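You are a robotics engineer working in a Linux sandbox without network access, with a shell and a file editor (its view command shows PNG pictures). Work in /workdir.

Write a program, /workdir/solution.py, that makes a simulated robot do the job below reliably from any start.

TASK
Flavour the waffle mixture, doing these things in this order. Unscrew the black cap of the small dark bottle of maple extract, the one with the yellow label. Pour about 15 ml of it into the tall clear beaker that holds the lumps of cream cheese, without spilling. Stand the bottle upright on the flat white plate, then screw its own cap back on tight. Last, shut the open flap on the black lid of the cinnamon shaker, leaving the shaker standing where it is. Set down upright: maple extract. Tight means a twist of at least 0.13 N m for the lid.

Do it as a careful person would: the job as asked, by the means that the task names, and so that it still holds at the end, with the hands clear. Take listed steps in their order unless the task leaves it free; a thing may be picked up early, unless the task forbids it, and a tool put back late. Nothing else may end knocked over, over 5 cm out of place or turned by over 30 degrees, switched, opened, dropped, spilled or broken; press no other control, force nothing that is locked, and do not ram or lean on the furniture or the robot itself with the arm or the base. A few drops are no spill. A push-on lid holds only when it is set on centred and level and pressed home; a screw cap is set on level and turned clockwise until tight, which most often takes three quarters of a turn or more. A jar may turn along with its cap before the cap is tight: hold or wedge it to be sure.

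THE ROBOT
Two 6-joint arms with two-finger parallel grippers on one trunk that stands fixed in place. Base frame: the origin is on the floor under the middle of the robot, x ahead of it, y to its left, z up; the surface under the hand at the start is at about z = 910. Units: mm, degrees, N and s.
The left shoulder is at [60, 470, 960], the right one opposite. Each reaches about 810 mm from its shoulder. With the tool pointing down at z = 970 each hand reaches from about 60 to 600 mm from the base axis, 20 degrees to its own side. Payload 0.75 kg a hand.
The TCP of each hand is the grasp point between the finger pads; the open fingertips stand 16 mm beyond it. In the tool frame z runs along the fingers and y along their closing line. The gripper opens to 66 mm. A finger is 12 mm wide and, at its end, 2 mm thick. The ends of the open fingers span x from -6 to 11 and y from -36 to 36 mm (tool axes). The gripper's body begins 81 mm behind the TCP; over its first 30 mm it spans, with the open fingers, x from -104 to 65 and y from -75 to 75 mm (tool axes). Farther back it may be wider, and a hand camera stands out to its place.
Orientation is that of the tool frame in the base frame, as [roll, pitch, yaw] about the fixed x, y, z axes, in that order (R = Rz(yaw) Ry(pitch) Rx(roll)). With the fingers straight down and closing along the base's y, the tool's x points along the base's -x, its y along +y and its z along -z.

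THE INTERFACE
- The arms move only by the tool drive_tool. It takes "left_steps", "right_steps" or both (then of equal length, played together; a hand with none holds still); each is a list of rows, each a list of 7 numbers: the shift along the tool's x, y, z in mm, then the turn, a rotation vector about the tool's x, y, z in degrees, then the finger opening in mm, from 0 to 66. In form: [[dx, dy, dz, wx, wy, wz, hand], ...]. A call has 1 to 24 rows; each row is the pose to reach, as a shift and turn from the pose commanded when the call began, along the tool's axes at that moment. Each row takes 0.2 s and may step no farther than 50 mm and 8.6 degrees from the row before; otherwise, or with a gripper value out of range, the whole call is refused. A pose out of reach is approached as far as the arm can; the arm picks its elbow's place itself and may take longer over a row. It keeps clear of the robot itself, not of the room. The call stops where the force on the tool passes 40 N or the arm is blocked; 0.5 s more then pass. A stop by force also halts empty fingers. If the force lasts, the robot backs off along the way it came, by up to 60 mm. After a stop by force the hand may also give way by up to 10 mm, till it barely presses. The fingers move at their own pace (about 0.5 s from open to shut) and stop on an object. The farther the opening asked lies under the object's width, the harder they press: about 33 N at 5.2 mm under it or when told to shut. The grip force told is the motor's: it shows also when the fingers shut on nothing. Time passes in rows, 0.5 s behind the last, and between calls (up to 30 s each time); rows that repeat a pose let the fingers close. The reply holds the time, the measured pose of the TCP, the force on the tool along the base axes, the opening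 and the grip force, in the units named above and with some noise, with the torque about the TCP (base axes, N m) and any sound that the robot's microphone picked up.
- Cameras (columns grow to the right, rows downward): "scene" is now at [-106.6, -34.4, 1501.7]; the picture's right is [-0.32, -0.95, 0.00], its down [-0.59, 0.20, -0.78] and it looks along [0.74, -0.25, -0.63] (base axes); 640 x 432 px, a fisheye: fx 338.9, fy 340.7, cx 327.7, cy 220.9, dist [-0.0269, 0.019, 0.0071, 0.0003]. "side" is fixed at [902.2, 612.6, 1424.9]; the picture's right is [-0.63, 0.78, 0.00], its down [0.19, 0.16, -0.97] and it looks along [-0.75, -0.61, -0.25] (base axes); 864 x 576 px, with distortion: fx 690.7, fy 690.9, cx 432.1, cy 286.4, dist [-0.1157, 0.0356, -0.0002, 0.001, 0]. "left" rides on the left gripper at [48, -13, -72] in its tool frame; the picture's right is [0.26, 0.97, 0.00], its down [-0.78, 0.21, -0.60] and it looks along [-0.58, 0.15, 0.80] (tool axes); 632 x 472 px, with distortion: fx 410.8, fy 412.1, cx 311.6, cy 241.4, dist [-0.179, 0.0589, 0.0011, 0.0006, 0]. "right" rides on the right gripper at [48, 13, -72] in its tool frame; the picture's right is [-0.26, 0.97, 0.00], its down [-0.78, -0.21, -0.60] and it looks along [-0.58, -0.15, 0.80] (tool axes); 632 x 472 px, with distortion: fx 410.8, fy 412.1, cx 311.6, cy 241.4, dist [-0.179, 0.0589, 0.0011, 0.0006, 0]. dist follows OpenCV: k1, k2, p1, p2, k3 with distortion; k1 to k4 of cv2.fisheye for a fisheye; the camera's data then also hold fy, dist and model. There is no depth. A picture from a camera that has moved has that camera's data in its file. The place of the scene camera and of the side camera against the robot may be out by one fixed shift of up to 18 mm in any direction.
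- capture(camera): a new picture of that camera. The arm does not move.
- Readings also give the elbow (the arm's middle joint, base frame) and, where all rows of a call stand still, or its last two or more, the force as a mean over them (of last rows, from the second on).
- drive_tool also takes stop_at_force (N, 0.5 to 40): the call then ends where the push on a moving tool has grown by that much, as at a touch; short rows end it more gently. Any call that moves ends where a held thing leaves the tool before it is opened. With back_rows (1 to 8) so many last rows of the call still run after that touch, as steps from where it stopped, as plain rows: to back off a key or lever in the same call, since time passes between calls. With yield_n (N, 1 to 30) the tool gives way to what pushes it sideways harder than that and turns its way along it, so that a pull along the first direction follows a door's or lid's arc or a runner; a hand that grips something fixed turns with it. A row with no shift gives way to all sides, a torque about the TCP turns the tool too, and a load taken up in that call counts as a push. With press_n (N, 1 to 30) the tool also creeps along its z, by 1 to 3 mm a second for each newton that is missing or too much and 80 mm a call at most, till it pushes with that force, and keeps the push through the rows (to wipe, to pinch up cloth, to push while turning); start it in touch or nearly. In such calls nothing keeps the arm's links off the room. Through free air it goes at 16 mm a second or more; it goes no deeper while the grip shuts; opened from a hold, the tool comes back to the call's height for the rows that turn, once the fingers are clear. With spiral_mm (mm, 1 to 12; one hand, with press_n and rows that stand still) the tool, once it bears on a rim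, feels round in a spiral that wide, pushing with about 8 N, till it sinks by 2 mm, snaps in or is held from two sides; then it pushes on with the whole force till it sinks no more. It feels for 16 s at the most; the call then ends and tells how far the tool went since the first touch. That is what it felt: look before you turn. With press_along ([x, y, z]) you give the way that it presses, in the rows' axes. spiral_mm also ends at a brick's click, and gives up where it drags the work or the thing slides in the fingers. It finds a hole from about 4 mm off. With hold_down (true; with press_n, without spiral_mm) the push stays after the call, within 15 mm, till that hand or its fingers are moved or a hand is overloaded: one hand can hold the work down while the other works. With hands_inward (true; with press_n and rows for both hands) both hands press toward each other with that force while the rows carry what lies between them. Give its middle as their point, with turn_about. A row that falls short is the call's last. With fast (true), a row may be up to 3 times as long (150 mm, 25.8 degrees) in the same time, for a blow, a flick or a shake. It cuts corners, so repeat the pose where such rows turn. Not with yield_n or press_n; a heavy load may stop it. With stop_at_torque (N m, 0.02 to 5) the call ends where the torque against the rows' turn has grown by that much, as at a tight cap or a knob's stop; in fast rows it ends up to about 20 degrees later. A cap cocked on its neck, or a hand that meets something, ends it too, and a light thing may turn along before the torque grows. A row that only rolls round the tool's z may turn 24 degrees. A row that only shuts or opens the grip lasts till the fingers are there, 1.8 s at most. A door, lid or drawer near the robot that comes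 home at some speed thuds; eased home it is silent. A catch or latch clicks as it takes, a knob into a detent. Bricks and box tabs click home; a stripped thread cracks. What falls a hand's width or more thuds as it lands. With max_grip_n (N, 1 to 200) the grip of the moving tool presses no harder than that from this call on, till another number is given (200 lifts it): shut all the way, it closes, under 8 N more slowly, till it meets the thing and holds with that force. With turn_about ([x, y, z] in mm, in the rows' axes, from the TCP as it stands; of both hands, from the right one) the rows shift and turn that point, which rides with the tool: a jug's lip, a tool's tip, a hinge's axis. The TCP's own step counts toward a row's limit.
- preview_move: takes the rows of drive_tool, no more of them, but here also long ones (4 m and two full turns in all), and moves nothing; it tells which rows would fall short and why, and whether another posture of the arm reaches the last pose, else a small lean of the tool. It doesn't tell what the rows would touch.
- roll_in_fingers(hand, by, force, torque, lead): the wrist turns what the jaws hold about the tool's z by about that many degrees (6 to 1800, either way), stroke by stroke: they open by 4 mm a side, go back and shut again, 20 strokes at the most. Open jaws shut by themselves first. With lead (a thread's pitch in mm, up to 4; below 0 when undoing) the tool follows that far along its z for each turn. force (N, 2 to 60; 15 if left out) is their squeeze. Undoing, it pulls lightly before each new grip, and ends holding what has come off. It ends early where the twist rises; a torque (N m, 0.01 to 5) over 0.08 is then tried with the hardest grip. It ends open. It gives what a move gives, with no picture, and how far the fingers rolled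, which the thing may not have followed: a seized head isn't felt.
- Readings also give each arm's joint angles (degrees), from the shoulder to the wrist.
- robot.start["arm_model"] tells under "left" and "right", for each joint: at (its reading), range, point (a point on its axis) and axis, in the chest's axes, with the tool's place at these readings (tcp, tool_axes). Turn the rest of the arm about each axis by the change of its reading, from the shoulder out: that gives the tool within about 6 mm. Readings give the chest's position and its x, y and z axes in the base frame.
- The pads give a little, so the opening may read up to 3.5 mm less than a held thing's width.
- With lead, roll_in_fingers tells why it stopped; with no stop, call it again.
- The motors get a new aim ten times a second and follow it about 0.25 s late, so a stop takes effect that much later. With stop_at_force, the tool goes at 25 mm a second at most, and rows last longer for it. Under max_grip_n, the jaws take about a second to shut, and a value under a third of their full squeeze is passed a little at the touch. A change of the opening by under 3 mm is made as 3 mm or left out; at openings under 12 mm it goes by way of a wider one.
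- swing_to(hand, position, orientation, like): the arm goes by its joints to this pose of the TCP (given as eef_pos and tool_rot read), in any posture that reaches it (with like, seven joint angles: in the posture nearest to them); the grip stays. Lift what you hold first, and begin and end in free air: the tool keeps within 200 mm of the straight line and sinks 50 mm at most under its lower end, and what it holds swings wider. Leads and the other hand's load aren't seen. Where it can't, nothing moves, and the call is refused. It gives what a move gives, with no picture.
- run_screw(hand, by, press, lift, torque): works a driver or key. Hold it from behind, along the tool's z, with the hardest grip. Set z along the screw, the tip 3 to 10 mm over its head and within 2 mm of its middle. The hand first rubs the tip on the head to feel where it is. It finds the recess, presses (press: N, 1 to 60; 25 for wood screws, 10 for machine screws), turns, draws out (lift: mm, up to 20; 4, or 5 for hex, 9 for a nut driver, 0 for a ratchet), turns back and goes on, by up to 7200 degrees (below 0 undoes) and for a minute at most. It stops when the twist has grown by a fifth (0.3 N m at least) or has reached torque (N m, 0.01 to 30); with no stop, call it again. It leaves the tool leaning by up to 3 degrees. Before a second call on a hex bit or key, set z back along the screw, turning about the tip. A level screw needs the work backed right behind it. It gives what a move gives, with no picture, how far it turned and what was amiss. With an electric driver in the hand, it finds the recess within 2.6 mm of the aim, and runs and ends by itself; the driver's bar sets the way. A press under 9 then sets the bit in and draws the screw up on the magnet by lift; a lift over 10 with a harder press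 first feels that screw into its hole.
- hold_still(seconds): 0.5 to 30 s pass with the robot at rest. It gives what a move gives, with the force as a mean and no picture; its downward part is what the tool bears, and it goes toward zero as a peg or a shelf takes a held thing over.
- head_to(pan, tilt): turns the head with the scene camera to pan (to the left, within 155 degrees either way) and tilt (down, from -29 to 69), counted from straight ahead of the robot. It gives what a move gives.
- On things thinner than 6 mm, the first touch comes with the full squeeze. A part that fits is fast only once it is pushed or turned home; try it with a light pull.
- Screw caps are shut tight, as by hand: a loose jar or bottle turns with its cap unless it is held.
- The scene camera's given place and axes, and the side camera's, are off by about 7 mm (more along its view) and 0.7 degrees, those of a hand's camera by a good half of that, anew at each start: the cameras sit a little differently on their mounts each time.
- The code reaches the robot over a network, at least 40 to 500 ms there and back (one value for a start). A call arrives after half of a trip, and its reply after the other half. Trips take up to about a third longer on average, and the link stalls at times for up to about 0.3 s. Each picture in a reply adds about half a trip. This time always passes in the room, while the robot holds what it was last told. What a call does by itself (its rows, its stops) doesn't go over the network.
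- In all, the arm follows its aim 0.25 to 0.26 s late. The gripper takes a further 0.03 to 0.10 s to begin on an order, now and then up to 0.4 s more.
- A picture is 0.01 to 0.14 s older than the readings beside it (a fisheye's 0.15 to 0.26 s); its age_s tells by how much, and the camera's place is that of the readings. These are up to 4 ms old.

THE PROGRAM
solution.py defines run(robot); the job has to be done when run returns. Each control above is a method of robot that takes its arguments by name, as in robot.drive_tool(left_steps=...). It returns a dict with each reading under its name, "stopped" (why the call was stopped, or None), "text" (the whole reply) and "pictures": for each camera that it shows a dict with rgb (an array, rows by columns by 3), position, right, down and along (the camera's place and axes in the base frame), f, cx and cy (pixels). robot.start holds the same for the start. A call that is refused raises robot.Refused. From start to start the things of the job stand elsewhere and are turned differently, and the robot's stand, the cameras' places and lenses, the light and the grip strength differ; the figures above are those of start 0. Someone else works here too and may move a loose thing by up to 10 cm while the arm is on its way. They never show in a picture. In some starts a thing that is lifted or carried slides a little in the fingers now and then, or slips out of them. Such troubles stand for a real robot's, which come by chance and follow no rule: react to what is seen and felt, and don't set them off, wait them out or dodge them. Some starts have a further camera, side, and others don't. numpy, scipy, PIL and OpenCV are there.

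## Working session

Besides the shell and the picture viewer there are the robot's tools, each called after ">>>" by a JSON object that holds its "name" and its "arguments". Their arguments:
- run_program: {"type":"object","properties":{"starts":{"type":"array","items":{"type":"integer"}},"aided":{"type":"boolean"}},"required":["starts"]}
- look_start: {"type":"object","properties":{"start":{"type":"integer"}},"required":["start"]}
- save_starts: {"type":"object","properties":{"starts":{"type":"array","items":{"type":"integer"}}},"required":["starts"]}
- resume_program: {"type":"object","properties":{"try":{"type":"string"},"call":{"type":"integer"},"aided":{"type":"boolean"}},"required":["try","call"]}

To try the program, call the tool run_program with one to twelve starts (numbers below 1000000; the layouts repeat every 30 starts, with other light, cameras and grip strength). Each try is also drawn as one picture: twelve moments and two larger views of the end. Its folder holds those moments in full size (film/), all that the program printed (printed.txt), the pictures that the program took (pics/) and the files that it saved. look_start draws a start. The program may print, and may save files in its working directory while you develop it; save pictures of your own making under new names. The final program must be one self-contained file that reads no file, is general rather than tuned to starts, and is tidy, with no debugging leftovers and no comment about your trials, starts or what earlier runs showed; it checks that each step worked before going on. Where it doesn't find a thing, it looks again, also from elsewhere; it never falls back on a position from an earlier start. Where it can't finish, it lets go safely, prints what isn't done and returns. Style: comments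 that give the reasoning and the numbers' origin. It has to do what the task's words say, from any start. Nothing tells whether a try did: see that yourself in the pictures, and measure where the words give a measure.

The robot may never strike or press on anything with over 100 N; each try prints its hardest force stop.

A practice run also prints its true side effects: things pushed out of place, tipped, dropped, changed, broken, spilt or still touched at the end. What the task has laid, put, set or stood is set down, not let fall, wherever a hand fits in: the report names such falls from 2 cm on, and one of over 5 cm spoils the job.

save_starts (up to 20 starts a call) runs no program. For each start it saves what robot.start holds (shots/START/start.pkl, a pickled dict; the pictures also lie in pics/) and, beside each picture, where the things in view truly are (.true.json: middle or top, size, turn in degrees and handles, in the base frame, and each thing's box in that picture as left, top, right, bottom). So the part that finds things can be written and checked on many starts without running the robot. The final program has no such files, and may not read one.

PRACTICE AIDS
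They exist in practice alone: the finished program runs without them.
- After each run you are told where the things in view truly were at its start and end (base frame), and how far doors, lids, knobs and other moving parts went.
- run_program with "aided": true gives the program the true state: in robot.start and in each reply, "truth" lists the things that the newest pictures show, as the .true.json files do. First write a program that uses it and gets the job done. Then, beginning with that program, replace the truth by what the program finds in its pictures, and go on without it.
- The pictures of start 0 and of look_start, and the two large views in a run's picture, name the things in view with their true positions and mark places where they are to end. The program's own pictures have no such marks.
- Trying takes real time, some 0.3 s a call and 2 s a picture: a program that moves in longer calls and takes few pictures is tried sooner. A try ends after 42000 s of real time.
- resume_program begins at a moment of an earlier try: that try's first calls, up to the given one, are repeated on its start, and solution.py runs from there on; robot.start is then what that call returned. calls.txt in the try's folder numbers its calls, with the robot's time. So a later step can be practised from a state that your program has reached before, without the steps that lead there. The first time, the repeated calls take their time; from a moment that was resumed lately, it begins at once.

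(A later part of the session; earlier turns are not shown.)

```bash
cd /workdir; cat src/b_vision.py; cat dev/hooks.py dev/build.py
```

```text
# ------------------------------------------------------------------------------------ vision
# Every thing of the job is a body of revolution. It is found by laying its outline over the
# picture and asking each piece of the outline for the kind of edge that belongs there.

DARK, YELLOW, TAN, GREY, GLASSY, WHITE = range(6)  # what lies on the inner side of an edge


class Shape:
    """profile: (radius, height, edge kind of the stretch that begins there), from the foot up.
    rings: (radius, height, kind, side, arc), level circles whose inner side is above (-1), below
    (1) or toward the axis (0), seen within arc degrees of their nearest point.
    filling: rates what lies inside the outline, from 0 to 1."""

    def __init__(self, profile, rings=(), step=2.5, filling=None):
        self.profile = np.array([p[:2] for p in profile], float).reshape(-1, 2)
        self.kinds = [p[2] for p in profile]
        self.rings, self.step, self.filling = rings, step, filling
        self.middle = max([p[1] for p in list(profile) + list(rings)]) / 2
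        self.known = {}

    def outline(self, out, up):
        """Points, outward directions and kinds of the edges seen from (out, 0, up)."""
        key = (round(math.degrees(math.atan2(up - self.middle, out))),
               round(20 * math.log(math.hypot(out, up - self.middle))))
            self.known[key] = self.trace(np.array([max(out, 1.0), 0.0, up]))

    def trace(self, eye):
        parts = []

        def add(radius, height, angle, tangent, outward, kind):
            """tangent and outward are given as (radial, around, up)."""
            radius, height, angle = np.broadcast_arrays(radius, height, angle)
            c, s = np.cos(angle), np.sin(angle)
            turned = [np.column_stack([v[0] * c - v[1] * s, v[0] * s + v[1] * c, v[2] + 0 * c])
                      for v in (tangent, outward)]
            parts.append((np.column_stack([radius * c, radius * s, height]), *turned,
                          np.full(len(c), kind)))

        def around(radius):
            return np.linspace(-np.pi, np.pi, 2 * int(np.pi * radius / self.step), endpoint=False)

        runs = np.diff(self.profile, axis=0)
        normals = unit(runs[:, ::-1] * [1, -1])
        for i, (run, normal) in enumerate(zip(runs, normals)):
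            radius, height = self.profile[i]
            if self.kinds[i] is None:
                continue
            # A cone's limb lies where its normal is square to the line of sight.
            grazing = normal[0] * radius + normal[1] * (height - eye[2])
            if abs(grazing) < abs(normal[0] * eye[0]):
                count = max(1, int(norm(run) / self.step))
                along = (np.arange(count) + 0.5) / count
                for side in (-1, 1):
                    add(radius + along * run[0], height + along * run[1],
                        side * math.acos(grazing / (normal[0] * eye[0])),
                        (run[0], 0, run[1]), (normal[0], 0, normal[1]), self.kinds[i])
            # A convex corner shows where only one of its two faces looks at the eye.
            if i and runs[i - 1, 0] * run[1] > runs[i - 1, 1] * run[0]:
                angle = around(radius)
                before, after = (n[0] * (eye[0] * np.cos(angle) - radius) + n[1] * (eye[2] - height)
                                 for n in (normals[i - 1], normal))
                mean = normals[i - 1] + normal
                add(radius, height, angle[before * after < 0], (0, 1, 0), (mean[0], 0, mean[1]),
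                    self.kinds[i])
        limbs = sum(len(part[0]) for part in parts)
        for radius, height, kind, side, arc in self.rings:
            angle = around(radius)
            add(radius, height, angle[np.abs(angle) <= math.radians(arc)], (0, 1, 0),
                (1 - abs(side), 0, side), kind)

        points, tangents, outward, kinds = map(np.concatenate, zip(*parts))
        sight = unit(eye - points)
        across = unit(np.cross(tangents, sight))
        across *= np.sign((across * outward).sum(1))[:, None]
        painted = np.arange(len(points)) >= limbs
        seen = np.ones(len(points), bool)
        if len(self.profile):  # drop edges that have the body itself before or behind them
            ray = points[:, None] + sight[:, None] * np.arange(-90, 90, 1.5)[:, None]
            heights = self.profile[:, 1] + 1e-6 * np.arange(len(self.profile))
            wall = np.interp(ray[..., 2], heights, self.profile[:, 0], left=0, right=0)
            inside = np.hypot(ray[..., 0], ray[..., 1]) < wall - 0.4
            seen = ~inside[:, 61:].any(1) & (painted | ~inside.any(1))
        return points[seen], across[seen], kinds[seen]


def ring(radius, height, angles):
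    return np.array([heading(a) * radius + UP * height for a in angles])


def middle_of(values):
    """The median along the last axis, with unseen values counted as low."""
    return np.median(np.nan_to_num(values, nan=-9), -1)


def ramp(value, bad, good):
    return np.clip((value - bad) / (good - bad), 0.1, 1)


def holds_cheese(view, place):
    """Pale, slightly warm lumps fill the lowest 40 mm of the beaker, over its cold grey foot.
    The wooden board is far warmer than either."""
    lumps = place(np.vstack([ring(12, 28, range(0, 360, 60)), ring(18, 22, (-50, 0, 50))]))
    foot = place(ring(41, 4, range(-60, 61, 20)))
    warmth = np.nan_to_num(view.at(view.warmth, lumps))
    warmer = middle_of(warmth) + middle_of(-view.at(view.warmth, foot))
    beside = np.nan_to_num(view.at(view.warmth, place(ring(60, 0, range(-105, 106, 15)))))
    return (ramp(warmer, -0.03, 0.03) * ramp(np.sort(warmth)[..., -3], 0.2, 0.14)
            * ramp((beside < 0.08).mean(-1), 0.4, 0.9)
            * ramp(middle_of(view.at(view.light, lumps)), 0.25, 0.45))


def stands_free(view, place):
    """From afar, a pot among the cords has much the beaker's edges, but no bare counter round it."""
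    beside = view.at(view.light, place(ring(60, 0, range(-105, 106, 15))))
    return holds_cheese(view, place) * ramp(middle_of(beside), 0.8, 1.0)


def is_plate(view, place):
    """The plate is pale all over, and its near rim casts a shadow, which a paper does not."""
    face = place(np.vstack([ring(35, 8, range(0, 360, 45)), ring(70, 15, range(0, 360, 20))]))
    pale = (view.at(view.light, face) > 0.7) & (view.at(view.warmth, face) < 0.08)
    rim, under = (view.at(view.light, place(ring(radius, 19, range(-50, 51, 10)))) for radius in (76, 91))
    return ramp(pale.mean(-1), 0, 0.7) * ramp(middle_of(1 - under / (rim + 0.01)), 0, 0.12)


# Sizes are measured from pictures of the things themselves.
BOTTLE_RADIUS, BOTTLE_HEIGHT, CAPPED_HEIGHT, CAP_HEIGHT = 20.0, 91.0, 94.0, 18.0
GLASS = [(0, 0, DARK), (17.6, 0, DARK), (20.1, 2.5, DARK), (20.1, 6.3, YELLOW), (20.1, 55.2, DARK),
         (18.7, 61.6, DARK), (15.1, 65.6, DARK), (11.9, 69.5, DARK), (8.5, 74, DARK)]
LABEL = [(20.1, 6.3, YELLOW, -1, 65), (20.1, 55.2, YELLOW, 1, 65)]
CAPPED = Shape(GLASS + [(8.5, 76.3, DARK), (11.3, 76.3, DARK), (11.3, 93, DARK), (10.3, 94, DARK),
                        (0, 94, None)], LABEL)
UNCAPPED = Shape(GLASS + [(8.5, 91, DARK), (0, 91, None)], LABEL + [(20.1, 55.2, DARK, -1, 80)], 1.5)
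LABELLED = Shape([(20.1, 6.3, YELLOW), (20.1, 55.2, None)], LABEL)  # shows among black fingers too
CAP = Shape([(0, 0, DARK), (11.3, 0, DARK), (11.3, 16.8, DARK), (10.3, 17.8, DARK), (0, 17.8, None)],
            step=1.5)
CAP_TOP = Shape([], [(10.8, CAP_HEIGHT, DARK, 0, 180)], 1.5)  # darker than the cap's wall and the fingers
BEAKER_RADIUS, BEAKER_HEIGHT = 58.0, 190.0  # with the spout
BEAKER, DISTANT_BEAKER = (Shape([(36.4, 26, GLASSY), (44, 118, None)], [(51.2, 1, GREY, 0, 110)], 4, filling)
                          for filling in (holds_cheese, stands_free))
PLATE_FLOOR = 7.0
PLATE = Shape([], [(83.5, 19, WHITE, 0, 180)], 6, is_plate)
PLATE_RIM = Shape([], PLATE.rings, 4)
SHAKER_RADIUS, SHAKER_HEIGHT, FLAP_LENGTH = 31.0, 131.0, 33.0
SHAKER = Shape([(0, 0, TAN), (30.5, 2, TAN), (30.5, 98, None), (31, 106, DARK), (31, 130, DARK),
                (0, 130, None)], [(31, 106, DARK, -1, 65)], step=4)
LID = Shape([(0, -24, DARK), (31, -24, DARK), (31, 0, DARK), (0, 0, None)])  # from its top down
# A finger's outline, as seen from its hand's camera: the far edge, the tip and the outer near
# edge. Each is two ends in tool axes, with y counted outward from the pad, and its outer side.
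FINGER = [((-1.5, 0.2, 14), (-14.9, 3.8, -24), (-1, 0, 0)), ((1, 0, 16), (7, 0, 16), (0, 0, 1)),
          ((9.5, 3.1, 14), (16.2, 17.2, -19), (0, 1, 0))]


class Found:
    def __init__(self, foot, axis, score):
        self.foot, self.axis, self.score = foot, axis, score

    def point(self, height):
        return self.foot + self.axis * height


class View:
    """One picture with its camera, and a map for each kind of edge."""

    def __init__(self, picture):
        self.camera = picture
        self.eye = np.array(picture["position"], float)
        self.axes = np.array([picture[k] for k in ("right", "down", "along")], float)
        self.focal = float(picture["f"])
        # Colours count relative to the brightest third of the picture, which is the pale
        # counter or wall: that takes out the exposure and the colour cast.
        rgb = cv2.GaussianBlur(np.asarray(picture["rgb"], np.float32), (0, 0), 0.7)
        sparse = rgb[::4, ::4].reshape(-1, 3)
        pale = sparse[sparse.min(1) >= np.percentile(sparse.min(1), 70)]
        self.rgb = rgb / np.maximum(np.median(pale, axis=0), 20)
        r, g, b = cv2.split(self.rgb)
        self.light, self.warmth = self.rgb.mean(2), (r - b) / (r + b + 0.3)
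        # Faint edges are sought among pale things alone, or any cord would outshine them.
        faint = np.where(self.light > 0.3, np.log(self.light + 0.05), np.nan).astype(np.float32)
        # Each map is scaled so that a plain edge of its kind is a step of about 1.
        self.maps = {DARK: -2.5 * np.sqrt(np.minimum(self.rgb.max(2), 1) + 0.03),
                     YELLOW: 12 * np.maximum((g - b) / (g + b + 0.15)
                                             - 1.2 * np.maximum(r - g, 0) / (r + g + 0.15), 0),
                     TAN: 7 * self.warmth, GREY: -8 * faint, GLASSY: -12 * faint, WHITE: 10 * faint}

    def project(self, points):
        x, y, z = np.moveaxis((points - self.eye) @ self.axes.T, -1, 0)
        k = self.camera["dist"]
        if self.camera["model"] == "fisheye":
            radius = np.hypot(x, y) + 1e-9
            angle = np.arctan2(radius, z)
            s = angle * angle
            scale = angle * (1 + s * (k[0] + s * (k[1] + s * (k[2] + s * k[3])))) / radius
            u, v = x * scale, y * scale
        else:
            x, y = x / np.maximum(z, 1e-3), y / np.maximum(z, 1e-3)
            s = np.minimum(x * x + y * y, 2.5)
            scale = 1 + s * (k[0] + s * (k[1] + s * k[4]))
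            u = x * scale + 2 * k[2] * x * y + k[3] * (s + 2 * x * x)
            v = y * scale + k[2] * (s + 2 * y * y) + 2 * k[3] * x * y
        return np.stack([self.focal * u + self.camera["cx"],
                         self.camera["fy"] * v + self.camera["cy"]], -1)

    def finger_offset(self, tcp, axes, gap):
        """How far, in tool axes, the hand's own fingers seem to be from their place; and a score."""
        points, across = [], []
        for side, line in itertools.product((-1, 1), FINGER):
            start, end, outward = np.array(line) * [1, side, 1] @ axes.T
            points.append(tcp + side * gap / 2 * axes[:, 1] + np.linspace(start, end, 16))
            normal = unit(np.cross(end - start, self.eye - points[-1]))
            across.append(normal * np.sign(normal @ outward)[:, None])
        points = np.concatenate(points)
        across = self.lay(points, np.concatenate(across))[1]
        offset = np.zeros(3)
        for step, count, cap in ((1.5, 10, 1), (0.4, 5, 1), (0.12, 5, 9)):
            grid = offset + step * np.array(list(itertools.product(range(-count, count + 1), repeat=3)))
            strength = np.nan_to_num(self.edges(self.project(points + (grid @ axes.T)[:, None]), across[None],
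                                                np.full(len(points), DARK), 3 * step + 1))
            best = np.argmax(np.clip(strength, -0.5, cap).mean(1))
            offset = grid[best]
        return offset, float((strength[best] > 0.3).mean())

    def hide_fingers(self, tcp, axes, gap):
        """Blank the hand's own fingers: two wedges that widen from the tips backward."""
        height, width = self.rgb.shape[:2]
        c = self.camera
        pixels = np.stack(np.meshgrid(np.arange(1.5, width, 4), np.arange(1.5, height, 4)), -1)
        lens = np.array([[c["f"], 0, c["cx"]], [0, c["fy"], c["cy"]], [0, 0, 1]], float)
        plane = cv2.undistortPoints(pixels.reshape(-1, 1, 2), lens, np.array(c["dist"], float))[:, 0]
        rays = unit(np.column_stack([plane, np.ones(len(plane))])) @ self.axes @ axes
        x, y, z = ((self.eye - tcp) @ axes + rays[:, None] * np.arange(20, 125, 2)[:, None]).T
        back, out = 17 - z, np.abs(y) - gap / 2
        hit = ((back > 0) & (out > 0.1 * back - 1) & (out < 3 + 0.43 * back)
               & (x > -1 - 0.35 * back) & (x < 9 + 0.21 * back)).any(0)
        hit = cv2.dilate(hit.reshape(pixels.shape[:2]).astype(np.uint8), np.ones((3, 3)))
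        hidden = cv2.resize(hit, (width, height), interpolation=cv2.INTER_NEAREST) > 0
        for image in (self.light, self.warmth, self.maps[DARK]):
            image[hidden] = np.nan

    @staticmethod
    def sample(image, pixels):
        """Values at an array of pixel places; NaN where nothing is seen."""
        places = np.clip(pixels, -9, 9999).astype(np.float32).reshape(-1, pixels.shape[-2], 2)
        values = cv2.remap(image, places, None, cv2.INTER_LINEAR, borderValue=(math.nan,) * 4)
        return values.reshape(pixels.shape[:-1] + image.shape[2:])

    def at(self, image, points):
        return self.sample(image, self.project(points))

    def edges(self, pixels, across, kinds, width):
        """How well an edge of each point's kind lies at pixels[..., point, :]."""
        strength = np.zeros(pixels.shape[:-1], np.float32)
        for kind in np.unique(kinds):
            here = pixels[..., kinds == kind, :]
            step = across[..., kinds == kind, :] * width
            strength[..., kinds == kind] = (self.sample(self.maps[kind], here - step)
                                            - self.sample(self.maps[kind], here + step))
        return strength

    def lay(self, points, outward):
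        pixels = self.project(points)
        return pixels, unit(self.project(points + 0.1 * outward) - pixels)

    def rate(self, shape, place, strength, kinds):
        """One score in 0..1: every kind of edge has to be there, and enough of it in sight."""
        score = 1.0
        for kind in np.unique(kinds):
            part = np.clip(strength[..., kinds == kind], -0.5, 1)
            seen = np.maximum(np.isfinite(part).sum(-1), 0.5 * part.shape[-1])
            score = score * np.maximum(np.nansum(part, -1) / seen, 0.01)
        return score ** (1 / len(np.unique(kinds))) * (shape.filling(self, place) if shape.filling else 1)

    def frame(self, foot, axis):
        """Axes at a thing's foot: toward the eye, sideways, along its axis."""
        toward = unit(self.eye - foot - ((self.eye - foot) @ axis) * axis)
        return np.array([toward, np.cross(axis, toward), axis])

    def search(self, shape, centre, axis, reach, rise, allowed, count):
        """The best few places within reach of centre across the axis, and rise along it."""
        frame = self.frame(centre, axis)
        out, _, up = frame @ (self.eye - centre)
        pixel = math.hypot(out, up - shape.middle) / self.focal  # mm that one pixel spans
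        step = max(2 * pixel, reach / 85, 1.5)
        feet, scores = [], []
        for distance in np.arange(max(out - reach, step), out + reach, step):
            angle = np.arange(-np.pi, np.pi, step / distance)
            toward = np.outer(np.cos(angle), frame[0]) + np.outer(np.sin(angle), frame[1])
            level = self.eye - up * axis - distance * toward
            keep = (np.linalg.norm(level - centre, axis=1) <= reach) & allowed(level)
            if not keep.any():
                continue
            toward, level = toward[keep], level[keep]
            frames = np.stack([toward, np.cross(axis, toward), axis + 0 * toward], 1)
            for lift in np.linspace(-rise, rise, 2 * int(rise / max(step, 4)) + 1) if rise > step else [0]:
                points, outward, kinds = shape.outline(distance, up - lift)
                feet.append(level + lift * axis)

                def place(local):
                    return local @ frames + feet[-1][:, None]

                pixels, across = self.lay(place(points[::2]), outward[::2] @ frames)
                strength = self.edges(pixels, across, kinds[::2], max(1.6, 0.8 * step / pixel))
                scores.append(self.rate(shape, place, strength, kinds[::2]))
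        if not feet:
            return []
        feet, scores, best = np.concatenate(feet), np.concatenate(scores), []
        for _ in range(count):
            best.append(feet[np.argmax(scores)])
            scores[np.linalg.norm(feet - best[-1], axis=1) < 3 * step + 2] = 0
        return best

    def fit(self, shape, foot, axis, lean, rise):
        """Move the outline onto the nearest edges. lean (degrees) and rise (mm) tell how far the
        axis and the height may plausibly be off."""
        foot0, axis0 = foot, axis
        pixel = norm(self.eye - foot - axis * shape.middle) / self.focal
        widest, width = min(10.0, 2 + 3 / pixel), 1.4 + 0.3 / pixel
        for span in (*np.geomspace(widest, 2.5, 5), 2.5, 0):
            frame = self.frame(foot, axis)
            local, outward, kinds = shape.outline(*(frame @ (self.eye - foot))[::2])
            points = foot + local @ frame
            pixels, across = self.lay(points, outward @ frame)
            if not span:
                strength = self.edges(pixels, across, kinds, width)
                return Found(foot, axis, float(self.rate(shape, lambda p: foot + p @ frame, strength, kinds)))
            offsets = np.arange(-span, span + 0.01, 0.25)
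            strength = np.nan_to_num(self.edges(pixels + offsets[:, None, None] * across, across[None],
                                                kinds, 0.8 * width))
            peak = np.argmax(strength * np.exp(-0.5 * (offsets[:, None] / span) ** 2), 0)
            weight = np.clip(strength[peak, np.arange(len(peak))], 0, 1)
            # Five small motions: three shifts and two leans about the middle.
            arm = local - [0, 0, shape.middle]
            motions = [*frame, *(np.outer(arm[:, 2], frame[i]) - np.outer(arm[:, i], axis) for i in (0, 1))]
            slopes = np.array([((self.project(points + 0.001 * m) - pixels) * across).sum(1) / 0.001
                               for m in motions]).T
            stiffness = (2 / np.array([40, 40, rise, math.radians(lean), math.radians(lean)])) ** 2
            home = np.r_[frame @ (foot0 - foot), frame[:2] @ (axis0 - axis)]
            change = np.zeros(5)
            for scale in np.geomspace(span, 0.7, 6):
                w = weight / (1 + ((offsets[peak] - slopes @ change) / scale) ** 2)
                change = np.linalg.solve(slopes.T @ (slopes * w[:, None]) + np.diag(stiffness),
                                         slopes.T @ (w * offsets[peak]) + stiffness * home)
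            middle = foot + axis * shape.middle + change[:3] @ frame
            axis = unit(axis + change[3:] @ frame[:2])
            foot = middle - axis * shape.middle

    def find(self, shape, centre, reach, axis=UP, lean=3.0, rise=12.0, allowed=lambda feet: True):
        starts = self.search(shape, np.asarray(centre, float), axis, reach, rise, allowed, 4)
        fits = [self.fit(shape, foot, axis, lean, rise or 1.0) for foot in starts]
        return max(fits, key=lambda f: f.score, default=Found(centre, axis, 0.0))

    def find_lying(self, shape, centre, reach):
        """A thing on its side, pointing any way, with its middle level with centre and within reach."""
        pixel = norm(self.eye - centre) / self.focal
        step = max(2 * pixel, 2.0)
        grid = np.array([(x, y, 0) for x, y in itertools.product(np.arange(-reach, reach, step), repeat=2)])
        fits = []
        for axis in map(heading, range(0, 360, 15)):
            foot = centre - shape.middle * axis
            frame = self.frame(foot, axis)
            points, outward, kinds = (part[::3] for part in shape.outline(*(frame @ (self.eye - foot))[::2]))
            pixels, across = self.lay(foot + grid[:, None] + points @ frame, outward @ frame)
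            scores = self.rate(shape, None, self.edges(pixels, across, kinds, 0.8 * step / pixel), kinds)
            fits.append(self.fit(shape, foot + grid[np.argmax(scores)], axis, lean=4, rise=20))
        return max(fits, key=lambda f: f.score)

# ======== development harness
FINAL=run
import pickle, base64, time as _time, traceback
np.set_printoptions(precision=1,suppress=True,linewidth=200)
_LOG=open('log.txt','w'); _print=print
def print(*a,**k): _print(*a,file=_LOG,flush=True)
DEV=dict(n=0,truth={},pic=None)
_call=Link.call
def _c(self,name,**kw):
    r=_call(self,name,**kw); DEV['n']+=1
    if 'clock' in r: DEV['t']=r['clock']
    for t in r.get('truth',[]) or []: DEV['truth'][t['name']]=t
    if r.get('stopped'): print('   STOP',DEV['n'],r['stopped'])
    for l in r['text'].split('\n'):
        if (name!='capture' or 'heard' in l) and not l.startswith(('left_','right_','clock','chest','head ','stops so far','stopped in')) and l.strip() and 'joints allow' not in l: print('    >',DEV['n'],l[:200])
    if name=='capture': DEV['pic']=(DEV['n'],kw['camera'])
    if 'clock' in r: CALLS.append((DEV['n'],name,{k:v for k,v in r.items() if k not in('pictures','text','truth')}))
    return r
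CALLS=[]
Link.call=_c
SHAPES={id(v):k for k,v in list(globals().items()) if isinstance(v,Shape)}
FINDS=[]
_find=View.find
def _f(self,shape,centre,reach,*a,**k):
    f=_find(self,shape,centre,reach,*a,**k)
    FINDS.append((DEV['pic'],SHAPES.get(id(shape)),np.array(centre),f.foot,f.axis,f.score))
    if DEV['pic'][1]!='scene' or VERBOSE: print('   find',DEV['pic'],SHAPES.get(id(shape)),'%.2f'%f.score,f.foot,'d',f.foot-centre,'lean',f.axis[:2]*57.3)
    return f
View.find=_f
_al=Arm.look
def _al2(self):
    v=_al(self); LOOKS.append(dict(n=DEV['n'],side=self.side,pos=np.array(v.camera['position']),eye=v.eye,vaxes=v.axes,tcp=self.tcp,axes=self.axes,gap=self.gap,truth=dict(DEV['truth']))); return v
LOOKS=[]
Arm.look=_al2
def tru(*names):
    T=DEV['truth']; out=[]
    for n in names or ('maple extract bottle','lid'):
        if n in T: out.append('%s %s y%s t%s'%(n[:6],T[n]['centre'],T[n].get('yaw'),T[n].get('tilt')))
    if 'lid' in T and 'maple extract bottle' in T: out.append('rel %d'%((T['lid']['yaw']-T['maple extract bottle']['yaw']+180)%360-180))
    return ' | '.join(out)
def show(a,tag=''): print('  ',tag,DEV['n'],a.side,a.tcp,'q',a.joints,'lead',a.order-a.joints,'gap',a.gap,'F',a.read('force'),'T',a.read('wrist_torque')[2])
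_sf=Arm.set_fingers
def _s(self,o): _sf(self,o); show(self,'fingers %d'%o)
Arm.set_fingers=_s
_bd=Arm.bear_down
def _b(self,f,roll=0.):
    r=_bd(self,f,roll)
    if WATCH: self.link.look('scene')
    print('   bear',DEV['n'],f,'F',self.read('force'),'T',self.read('wrist_torque')[2],self.tcp,'q6 %.0f'%self.joints[5],'lean',self.axes[:2,2]*57.3,tru('maple extract bottle') if WATCH else ''); return r
Arm.bear_down=_b
_lo=Arm.lower
def _l(self,*a,**k):
    t=self.tcp
    if WATCH: self.link.look('scene'); print('      before',tru())
    r=_lo(self,*a,**k)
    if WATCH: self.link.look('scene')
    print('   lower',DEV['n'],r,t,'by',self.tcp-t,tru() if WATCH else ''); return r
Arm.lower=_l
def freeze(job):
    def enc(v):
        if isinstance(v,Arm): return ('@arm',v.side)
        if isinstance(v,Found): return ('@found',v.foot,v.axis,v.score)
        if isinstance(v,dict): return {enc(k):enc(x) for k,x in v.items()}
        return v
    return dict(job={k:enc(v) for k,v in job.__dict__.items() if k not in('link','left','right')},
        arms={a.side:{k:enc(v) for k,v in a.__dict__.items() if k!='link'} for a in (job.left,job.right)},last={k:v for k,v in job.link.last.items() if k not in('pictures','truth')},n=DEV['n'])
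def thaw(robot,st):
    job=Job.__new__(Job); job.link=Link(robot)
    if 'clock' not in robot.start: job.link.last=st['last']
    def dec(v):
        if isinstance(v,tuple) and len(v) and isinstance(v[0],str) and v[0]=='@arm': return getattr(job,v[1])
        if isinstance(v,tuple) and len(v) and isinstance(v[0],str) and v[0]=='@found': return Found(*v[1:])
        if isinstance(v,dict): return {dec(k):dec(x) for k,x in v.items()}
        return v
    for s,d in st['arms'].items():
        a=Arm.__new__(Arm); a.__dict__.update({k:dec(v) for k,v in d.items()}); a.link=job.link; setattr(job,s,a)
    job.__dict__.update({k:dec(v) for k,v in st['job'].items()}); DEV['n']=st['n']
    return job
def run(robot):
    job=thaw(robot,pickle.loads(base64.b64decode(STATE))) if STATE else Job(robot)
    try:
        for name in PLAN:
            t=_time.time()
            (getattr(job,name) if hasattr(job,name) else lambda: globals()[name](job))()
            print('==',name,'call',DEV['n'],'t',DEV.get('t'),'real %d'%(_time.time()-t),tru())
            pickle.dump(freeze(job),open('state_%s.pkl'%name,'wb'))
    except Exception:
        print("FAIL",name,[(f.name,f.lineno) for f in traceback.extract_tb(__import__("sys").exc_info()[2])][1:],traceback.format_exc().split("\n")[-2]); _print(traceback.format_exc()[-80:]); show(job.left); show(job.right)
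        for c in ('scene','left','right'): job.link.look(c)
    pickle.dump((CALLS,FINDS),open('log.pkl','wb')); pickle.dump(LOOKS,open('looks.pkl','wb'))
# usage: build.py step,step,... [run:step to resume after] [extra.py]
import sys,glob,base64,pickle
src=''.join(open(f).read() for f in sorted(glob.glob('/workdir/src/[a-z]_*.py')))
if len(sys.argv)<2: open('/workdir/solution.py','w').write(src); print('final',src.count('\n')); sys.exit()
state=''; extra=''; verbose=False; watch=False
for a in sys.argv[2:]:
    if a.endswith('.py'): extra+=open(a).read()
    elif a=='-v': verbose=True
    elif a=='-w': watch=True
    else:
        r,s=a.split(':'); f=glob.glob(f'/workdir/runs/{r}*/state_{s}.pkl')[0]; b=open(f,'rb').read(); state=base64.b64encode(b).decode(); print('resume',f.split('/')[3],'call',pickle.loads(b)['n'])
open('/workdir/solution.py','w').write(src+open('/workdir/dev/hooks.py').read()+f'\nVERBOSE={verbose}\nWATCH={watch}\nPLAN={sys.argv[1].split(",")!r}\nSTATE={state!r}\n'+extra)
```

```bash
cd /workdir; cat dev/x7.py; echo ------; cat dev/x8.py; echo -----; cat dev/x4.py; echo -----; cat dev/fake.py; echo ----; cat /tmp/ed.py; echo ----; cat runs/059_start101/log.txt | head -60; cat runs/059_start101/calls.txt | head -30
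```

```text
# drops the bottle on purpose during its first carry
_tr=Job.travel
def _tr2(self,arm,tcp,axes,*a,**k):
    if arm is self.right and arm.load and 'dropped' not in DEV:
        DEV['dropped']=1; goal=arm.needed(tcp,axes); o=arm.order
        arm.drive(o+.15*(goal-o),speed=120)
        arm.opening=OPEN
        try: arm.drive(o+.45*(goal-o),speed=200)
        except Lost: pass
        self.link.call('hold_still',seconds=1); self.link.look('scene'); print('dropped',DEV['n'],arm.tcp,tru())
        raise Lost('dropped')
    return _tr(self,arm,tcp,axes,*a,**k)
Job.travel=_tr2
------

_fl=View.find_lying
def _fl2(self,shape,c,reach):
    t=_time.process_time(); f=_fl(self,shape,c,reach); FINDS.append((DEV['pic'],'CAPPED',c,f.foot,f.axis,f.score))
    print('   lying',DEV['pic'],'%.2f'%f.score,f.point(47),'d',f.point(47)-c,'az %.0f up %.0f'%(bearing(f.axis),f.axis[2]*57.3),'cpu %.0f'%(_time.process_time()-t),tru()); return f
View.find_lying=_fl2
-----
def finish(job):
    job.withdraw(45); job.see_bottle(CAPPED,Found(job.stood,UP,1.0),True); job.go_home(job.right,capped_at(job.stood))
def fetch_cap(job): job.pick_cap(); job.set_cap_on()
def capshot(job):
    a=job.right; v=a.look(); b=a.in_room(job.hanging); f=a.in_hand(v.find(CAP,b.foot-4*UP,5,lean=3,rise=10)); print('cap in hand',f.foot,f.axis*57.3,'believed',job.hanging.foot,tru())
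def t(job): job.link.look('scene'); print(tru()); show(job.right)
def prep(job):
    job.link.call("head_to", pan=HEAD[0], tilt=HEAD[1]); job.link.call("hold_still", seconds=0.5); job.survey(*THINGS)
_ll=Job.look_at_lid
def _ll2(self):
    r=_ll(self); print('   lid',r[0],'forward %.0f'%bearing(r[1]),'pitch %.0f'%math.degrees(math.asin(-r[2][2,2])),[(k,t['centre']) for k,t in DEV['truth'].items() if 'flap' in k or 'shaker cap' in k]); return r
Job.look_at_lid=_ll2
def relook(job): job.look_at_lid()

_hc=Job.hang_cap
def _hc2(self,b): _hc(self,b); print('   hang_cap %.1f'%b)
Job.hang_cap=_hc2
_hb=Job.hand_back
def _hb2(self): _hb(self); print('   handed back',DEV['n'],DEV['t'],self.right.tcp,tru())
Job.hand_back=_hb2
_tip=Job.tip
def _tip2(self,d): t=_time.time(); _tip(self,d); print('   tip',DEV['n'],'t',DEV['t'],'tilt %.1f'%self.tilt(),'real %d'%(_time.time()-t),tru('maple extract bottle'))
Job.tip=_tip2
_at=View.at
def _at2(self,im,P):
    r=_at(self,im,P)
    if P.shape==(96,131,3):
        if 'empty' not in DEV or DEV['empty'][0] is not P: DEV['empty']=(P,r)
        else:
            e=DEV['empty'][1]; b=.25*(r<.55*e).sum(0)[np.isfinite(e).all(0)]; print('      band',DEV['n'],np.percentile(b,[10,25,50,75]),'mean %.1f'%b.mean(),'seen %.2f'%np.isfinite(e).all(0).mean())
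    return r
View.at=_at2

_sd=Job.set_down
def _sd2(self,*a):
    r=_sd(self,*a); print('   stood',r); return r
Job.set_down=_sd2
_co=Job.centre_on
def _co2(self,shape,b,grip,standing=False):
    n=DEV['n']; t=self.right.tcp; r=_co(self,shape,b,grip,standing); s=self.right.in_hand(r)
    print('   centred',SHAPES[id(shape)],'calls',DEV['n']-n,'moved',self.right.tcp-t,'miss',s.point(grip),'lean',s.axis[:2]*57.3,'sc %.2f'%r.score); return r
Job.centre_on=_co2
_fm=Job.find_mouth
def _fm2(self):
    s=self.stood; r=_fm(self); DEV['mouth']=r; print('   mouth moved',(self.stood-s)@self.down(s,UNWOUND)); return r
Job.find_mouth=_fm2
_cd=Job.cap_depth
def _cd2(self):
    r=_cd(self); print('   seen_depth %.1f'%r); return r
Job.cap_depth=_cd2
_sc=Job.set_cap_on
def _sc2(self):
    _sc(self); print('   seated depth %.1f'%(self.right.tcp[2]-self.stood[2]-79)); self.link.look('scene'); print('== set_cap_on',DEV['n'],tru()); print('   mouth err',((self.right.tcp-DEV['mouth'])@self.right.axes)[:2])
Job.set_cap_on=_sc2

def trace(job):
    c=Link.call
    def _t(self,name,**kw):
        r=c(self,name,**kw)
        if 'clock' in r: print('    ~',DEV['n'],'L',job.left.tcp,job.left.axes[:,0]*57.3,'R',job.right.tcp,job.right.gap,tru('maple extract bottle'))
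        return r
    Link.call=_t
    s=Arm.set_fingers
    def _s(self,o):
        if o==0: self.link.look('right'); self.link.look('left')
        s(self,o)
    Arm.set_fingers=_s

_lal=Job.look_at_load
def _lal2(self):
    r=_lal(self); print('   load slid %.1f'%r,self.hanging.foot,self.hanging.axis*57.3,tru('maple extract bottle')); return r
Job.look_at_load=_lal2
_cg=Job.choose_grasp
def _cg2(self,*a):
    t=_time.process_time(); r=_cg(self,*a); print('   way',r,'cpu %.1f'%(_time.process_time()-t),'bias',self.bias); return r
Job.choose_grasp=_cg2
-----
import sys,pickle; sys.path.insert(0,'/workdir/dev')
from tools import *
import glob as _g
def source(): return ''.join(open(f).read() for f in sorted(_g.glob('/workdir/src/[a-z]_*.py')))
exec(source())
np.set_printoptions(precision=1,suppress=True,linewidth=200)
class Fake:
    def __init__(s,n): s.start=pickle.load(open(f'/workdir/shots/{n}/start.pkl','rb'))
def shots(run,side):
    """(call number, View, tcp, axes, gap) of each hand picture that a find used"""
    run=_g.glob(f'/workdir/runs/{run}*')[0]; C,F=pickle.load(open(run+'/log.pkl','rb'))
    for f in pics(run,side):
        c=load(f); p0,R0=handpose(c,side)
        def pose(r): return np.array(r[side+'_eef_pos']),Rotation.from_euler('xyz',r[side+'_tool_rot'],degrees=True).as_matrix(),r[side+'_finger_gap']
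        ns=sorted({x[0][0] for x in F if x[0][1]==side})
        cand=[(n,pose([r for m,_,r in C if m<n][-1])) for n in ns if any(m<n for m,_,_ in C)]
        n,(p,R,g)=min(cand,key=lambda x:norm(x[1][0]-p0)+100*norm(x[1][1]-R0))
        if norm(p-p0)<5: yield n,View(c),p,R,g,f

def looks(spec,side=None):
    """(record, View, finds) of each hand look of a run, as the program had it"""
    a=spec.split('s'); run=_g.glob(f'/workdir/runs/{int(a[0]):03d}_start'+(a[1] if len(a)>1 else '*'))[0]
    C,F=pickle.load(open(run+'/log.pkl','rb')); L=pickle.load(open(run+'/looks.pkl','rb'))
    for sd in [side] if side else ['right','left']:
        fs=pics(run,sd); k=0
        for l in [l for l in L if l['side']==sd]:
            while norm(np.array(json.load(open(fs[k][:-4]+'.json'))['position'])-l['pos'])>.11: k+=1
            v=View(load(fs[k])); k+=1; v.eye,v.axes=l['eye'],l['vaxes']; v.hide_fingers(l['tcp'],l['axes'],l['gap'])
            yield l,v,[f for f in F if f[0][0]==l['n']]
----
def sub(path, old, new, count=1):
    s=open(path).read()
    assert s.count(old)>=1, (path, old[:60])
    assert count!=1 or s.count(old)==1, ('many', path, old[:60])
    open(path,'w').write(s.replace(old,new))
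def between(path, a, b, new):
    s=open(path).read(); i=s.index(a); j=s.index(b,i+1) if b else len(s)
    open(path,'w').write(s[:i]+new+s[j:])
----
   way (50, 0, 0, 45.0) cpu 3.5 bias [0. 0. 0.]
   find (7, 'right') CAPPED 0.76 [564.2 -30.9 913.4] d [13.3 -5.6  3.4] lean [ 2.1 -0.1]
   way (50, 0, 0, 45.0) cpu 2.9 bias [21.2 -4.9  0. ]
   find (10, 'right') CAPPED 0.72 [571.9 -29.6 918.4] d [-0.1  0.6  8.4] lean [-0.3  0.1]
   way (50, 0, 0, 45.0) cpu 3.7 bias [20.3 -4.   0. ]
   find (12, 'right') CAPPED 0.73 [569.5 -30.7 917.6] d [-1.3 -1.3 -0.2] lean [-1.9 -1.5]
   find (14, 'right') CAPPED 0.62 [561.1 -35.6 911.4] d [-0.8  1.   0.8] lean [-0.9 -1. ]
   fingers 0 15 right [556.  -40.6 950.8] q [40.8 39.  60.5  0.5 41.7 -0.1] lead [-0.2 -0.3 -0.1  0.4 -0.5 -0.1] gap 38.6 F [-16.6, -13.9, -0.2] T -0.02
   STOP 18 stopped in row 6 (right hand): the held thing left the tool; the commanded pose is now the measured one
   fingers 66 19 right [ 530.8  -60.7 1047.7] q [40.9 28.1 61.3  0.3 50.  -0.2] lead [ 0.   0.  -0.   0.  -0.1  0.1] gap 66.0 F [-4.6, -3.6, -1.5] T 0.01
   lying (21, 'scene') 0.71 [613.1 -57.5 919.6] d [ 82.3   2.7 -10.4] az -11 up 0 cpu 9 maple  [610.0, -68.0, 930.0] y81.0 t90 | lid [649.0, -74.0, 930.0] y81.0 t90 | rel 0
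FAIL fetch_bottle [('fetch_bottle', 1138), ('fetch_fallen', 1113), ('needed', 594)] <run_path>.Trouble: the right hand cannot reach [612.0, -71.0, 930.0]
    21 left [ 300.   469.9 1158. ] q [  0.1 -19.2  90.8  -0.1 109.    0.1] lead [ 0.  -0.1  0.  -0.  -0.2  0. ] gap 66.0 F [0.4, 0.4, -0.3] T 0.0
    21 right [ 295.7 -472.3 1166.3] q [ -1.7 -21.7  91.2   1.5 107.5  -1.6] lead [ 1.5 -0.2  0.  -1.2  0.8  1.4] gap 66.0 F [10.0, 0.6, 7.1] T -0.05
1 1.6 s head_to
2 2.7 s hold_still
3 2.9 s capture
4 6.3 s capture
5 15.6 s drive_tool
6 15.7 s capture
7 16.2 s capture
8 24.2 s drive_tool
9 24.3 s capture
10 24.8 s capture
11 33.8 s drive_tool
12 33.9 s capture
13 36.7 s drive_tool
14 36.9 s capture
15 40.0 s drive_tool
16 41.5 s drive_tool
17 42.3 s drive_tool
18 44.9 s drive_tool
19 46.5 s drive_tool
20 51.0 s drive_tool
21 51.1 s capture
22 60.3 s capture
23 60.6 s capture
24 60.9 s capture
```

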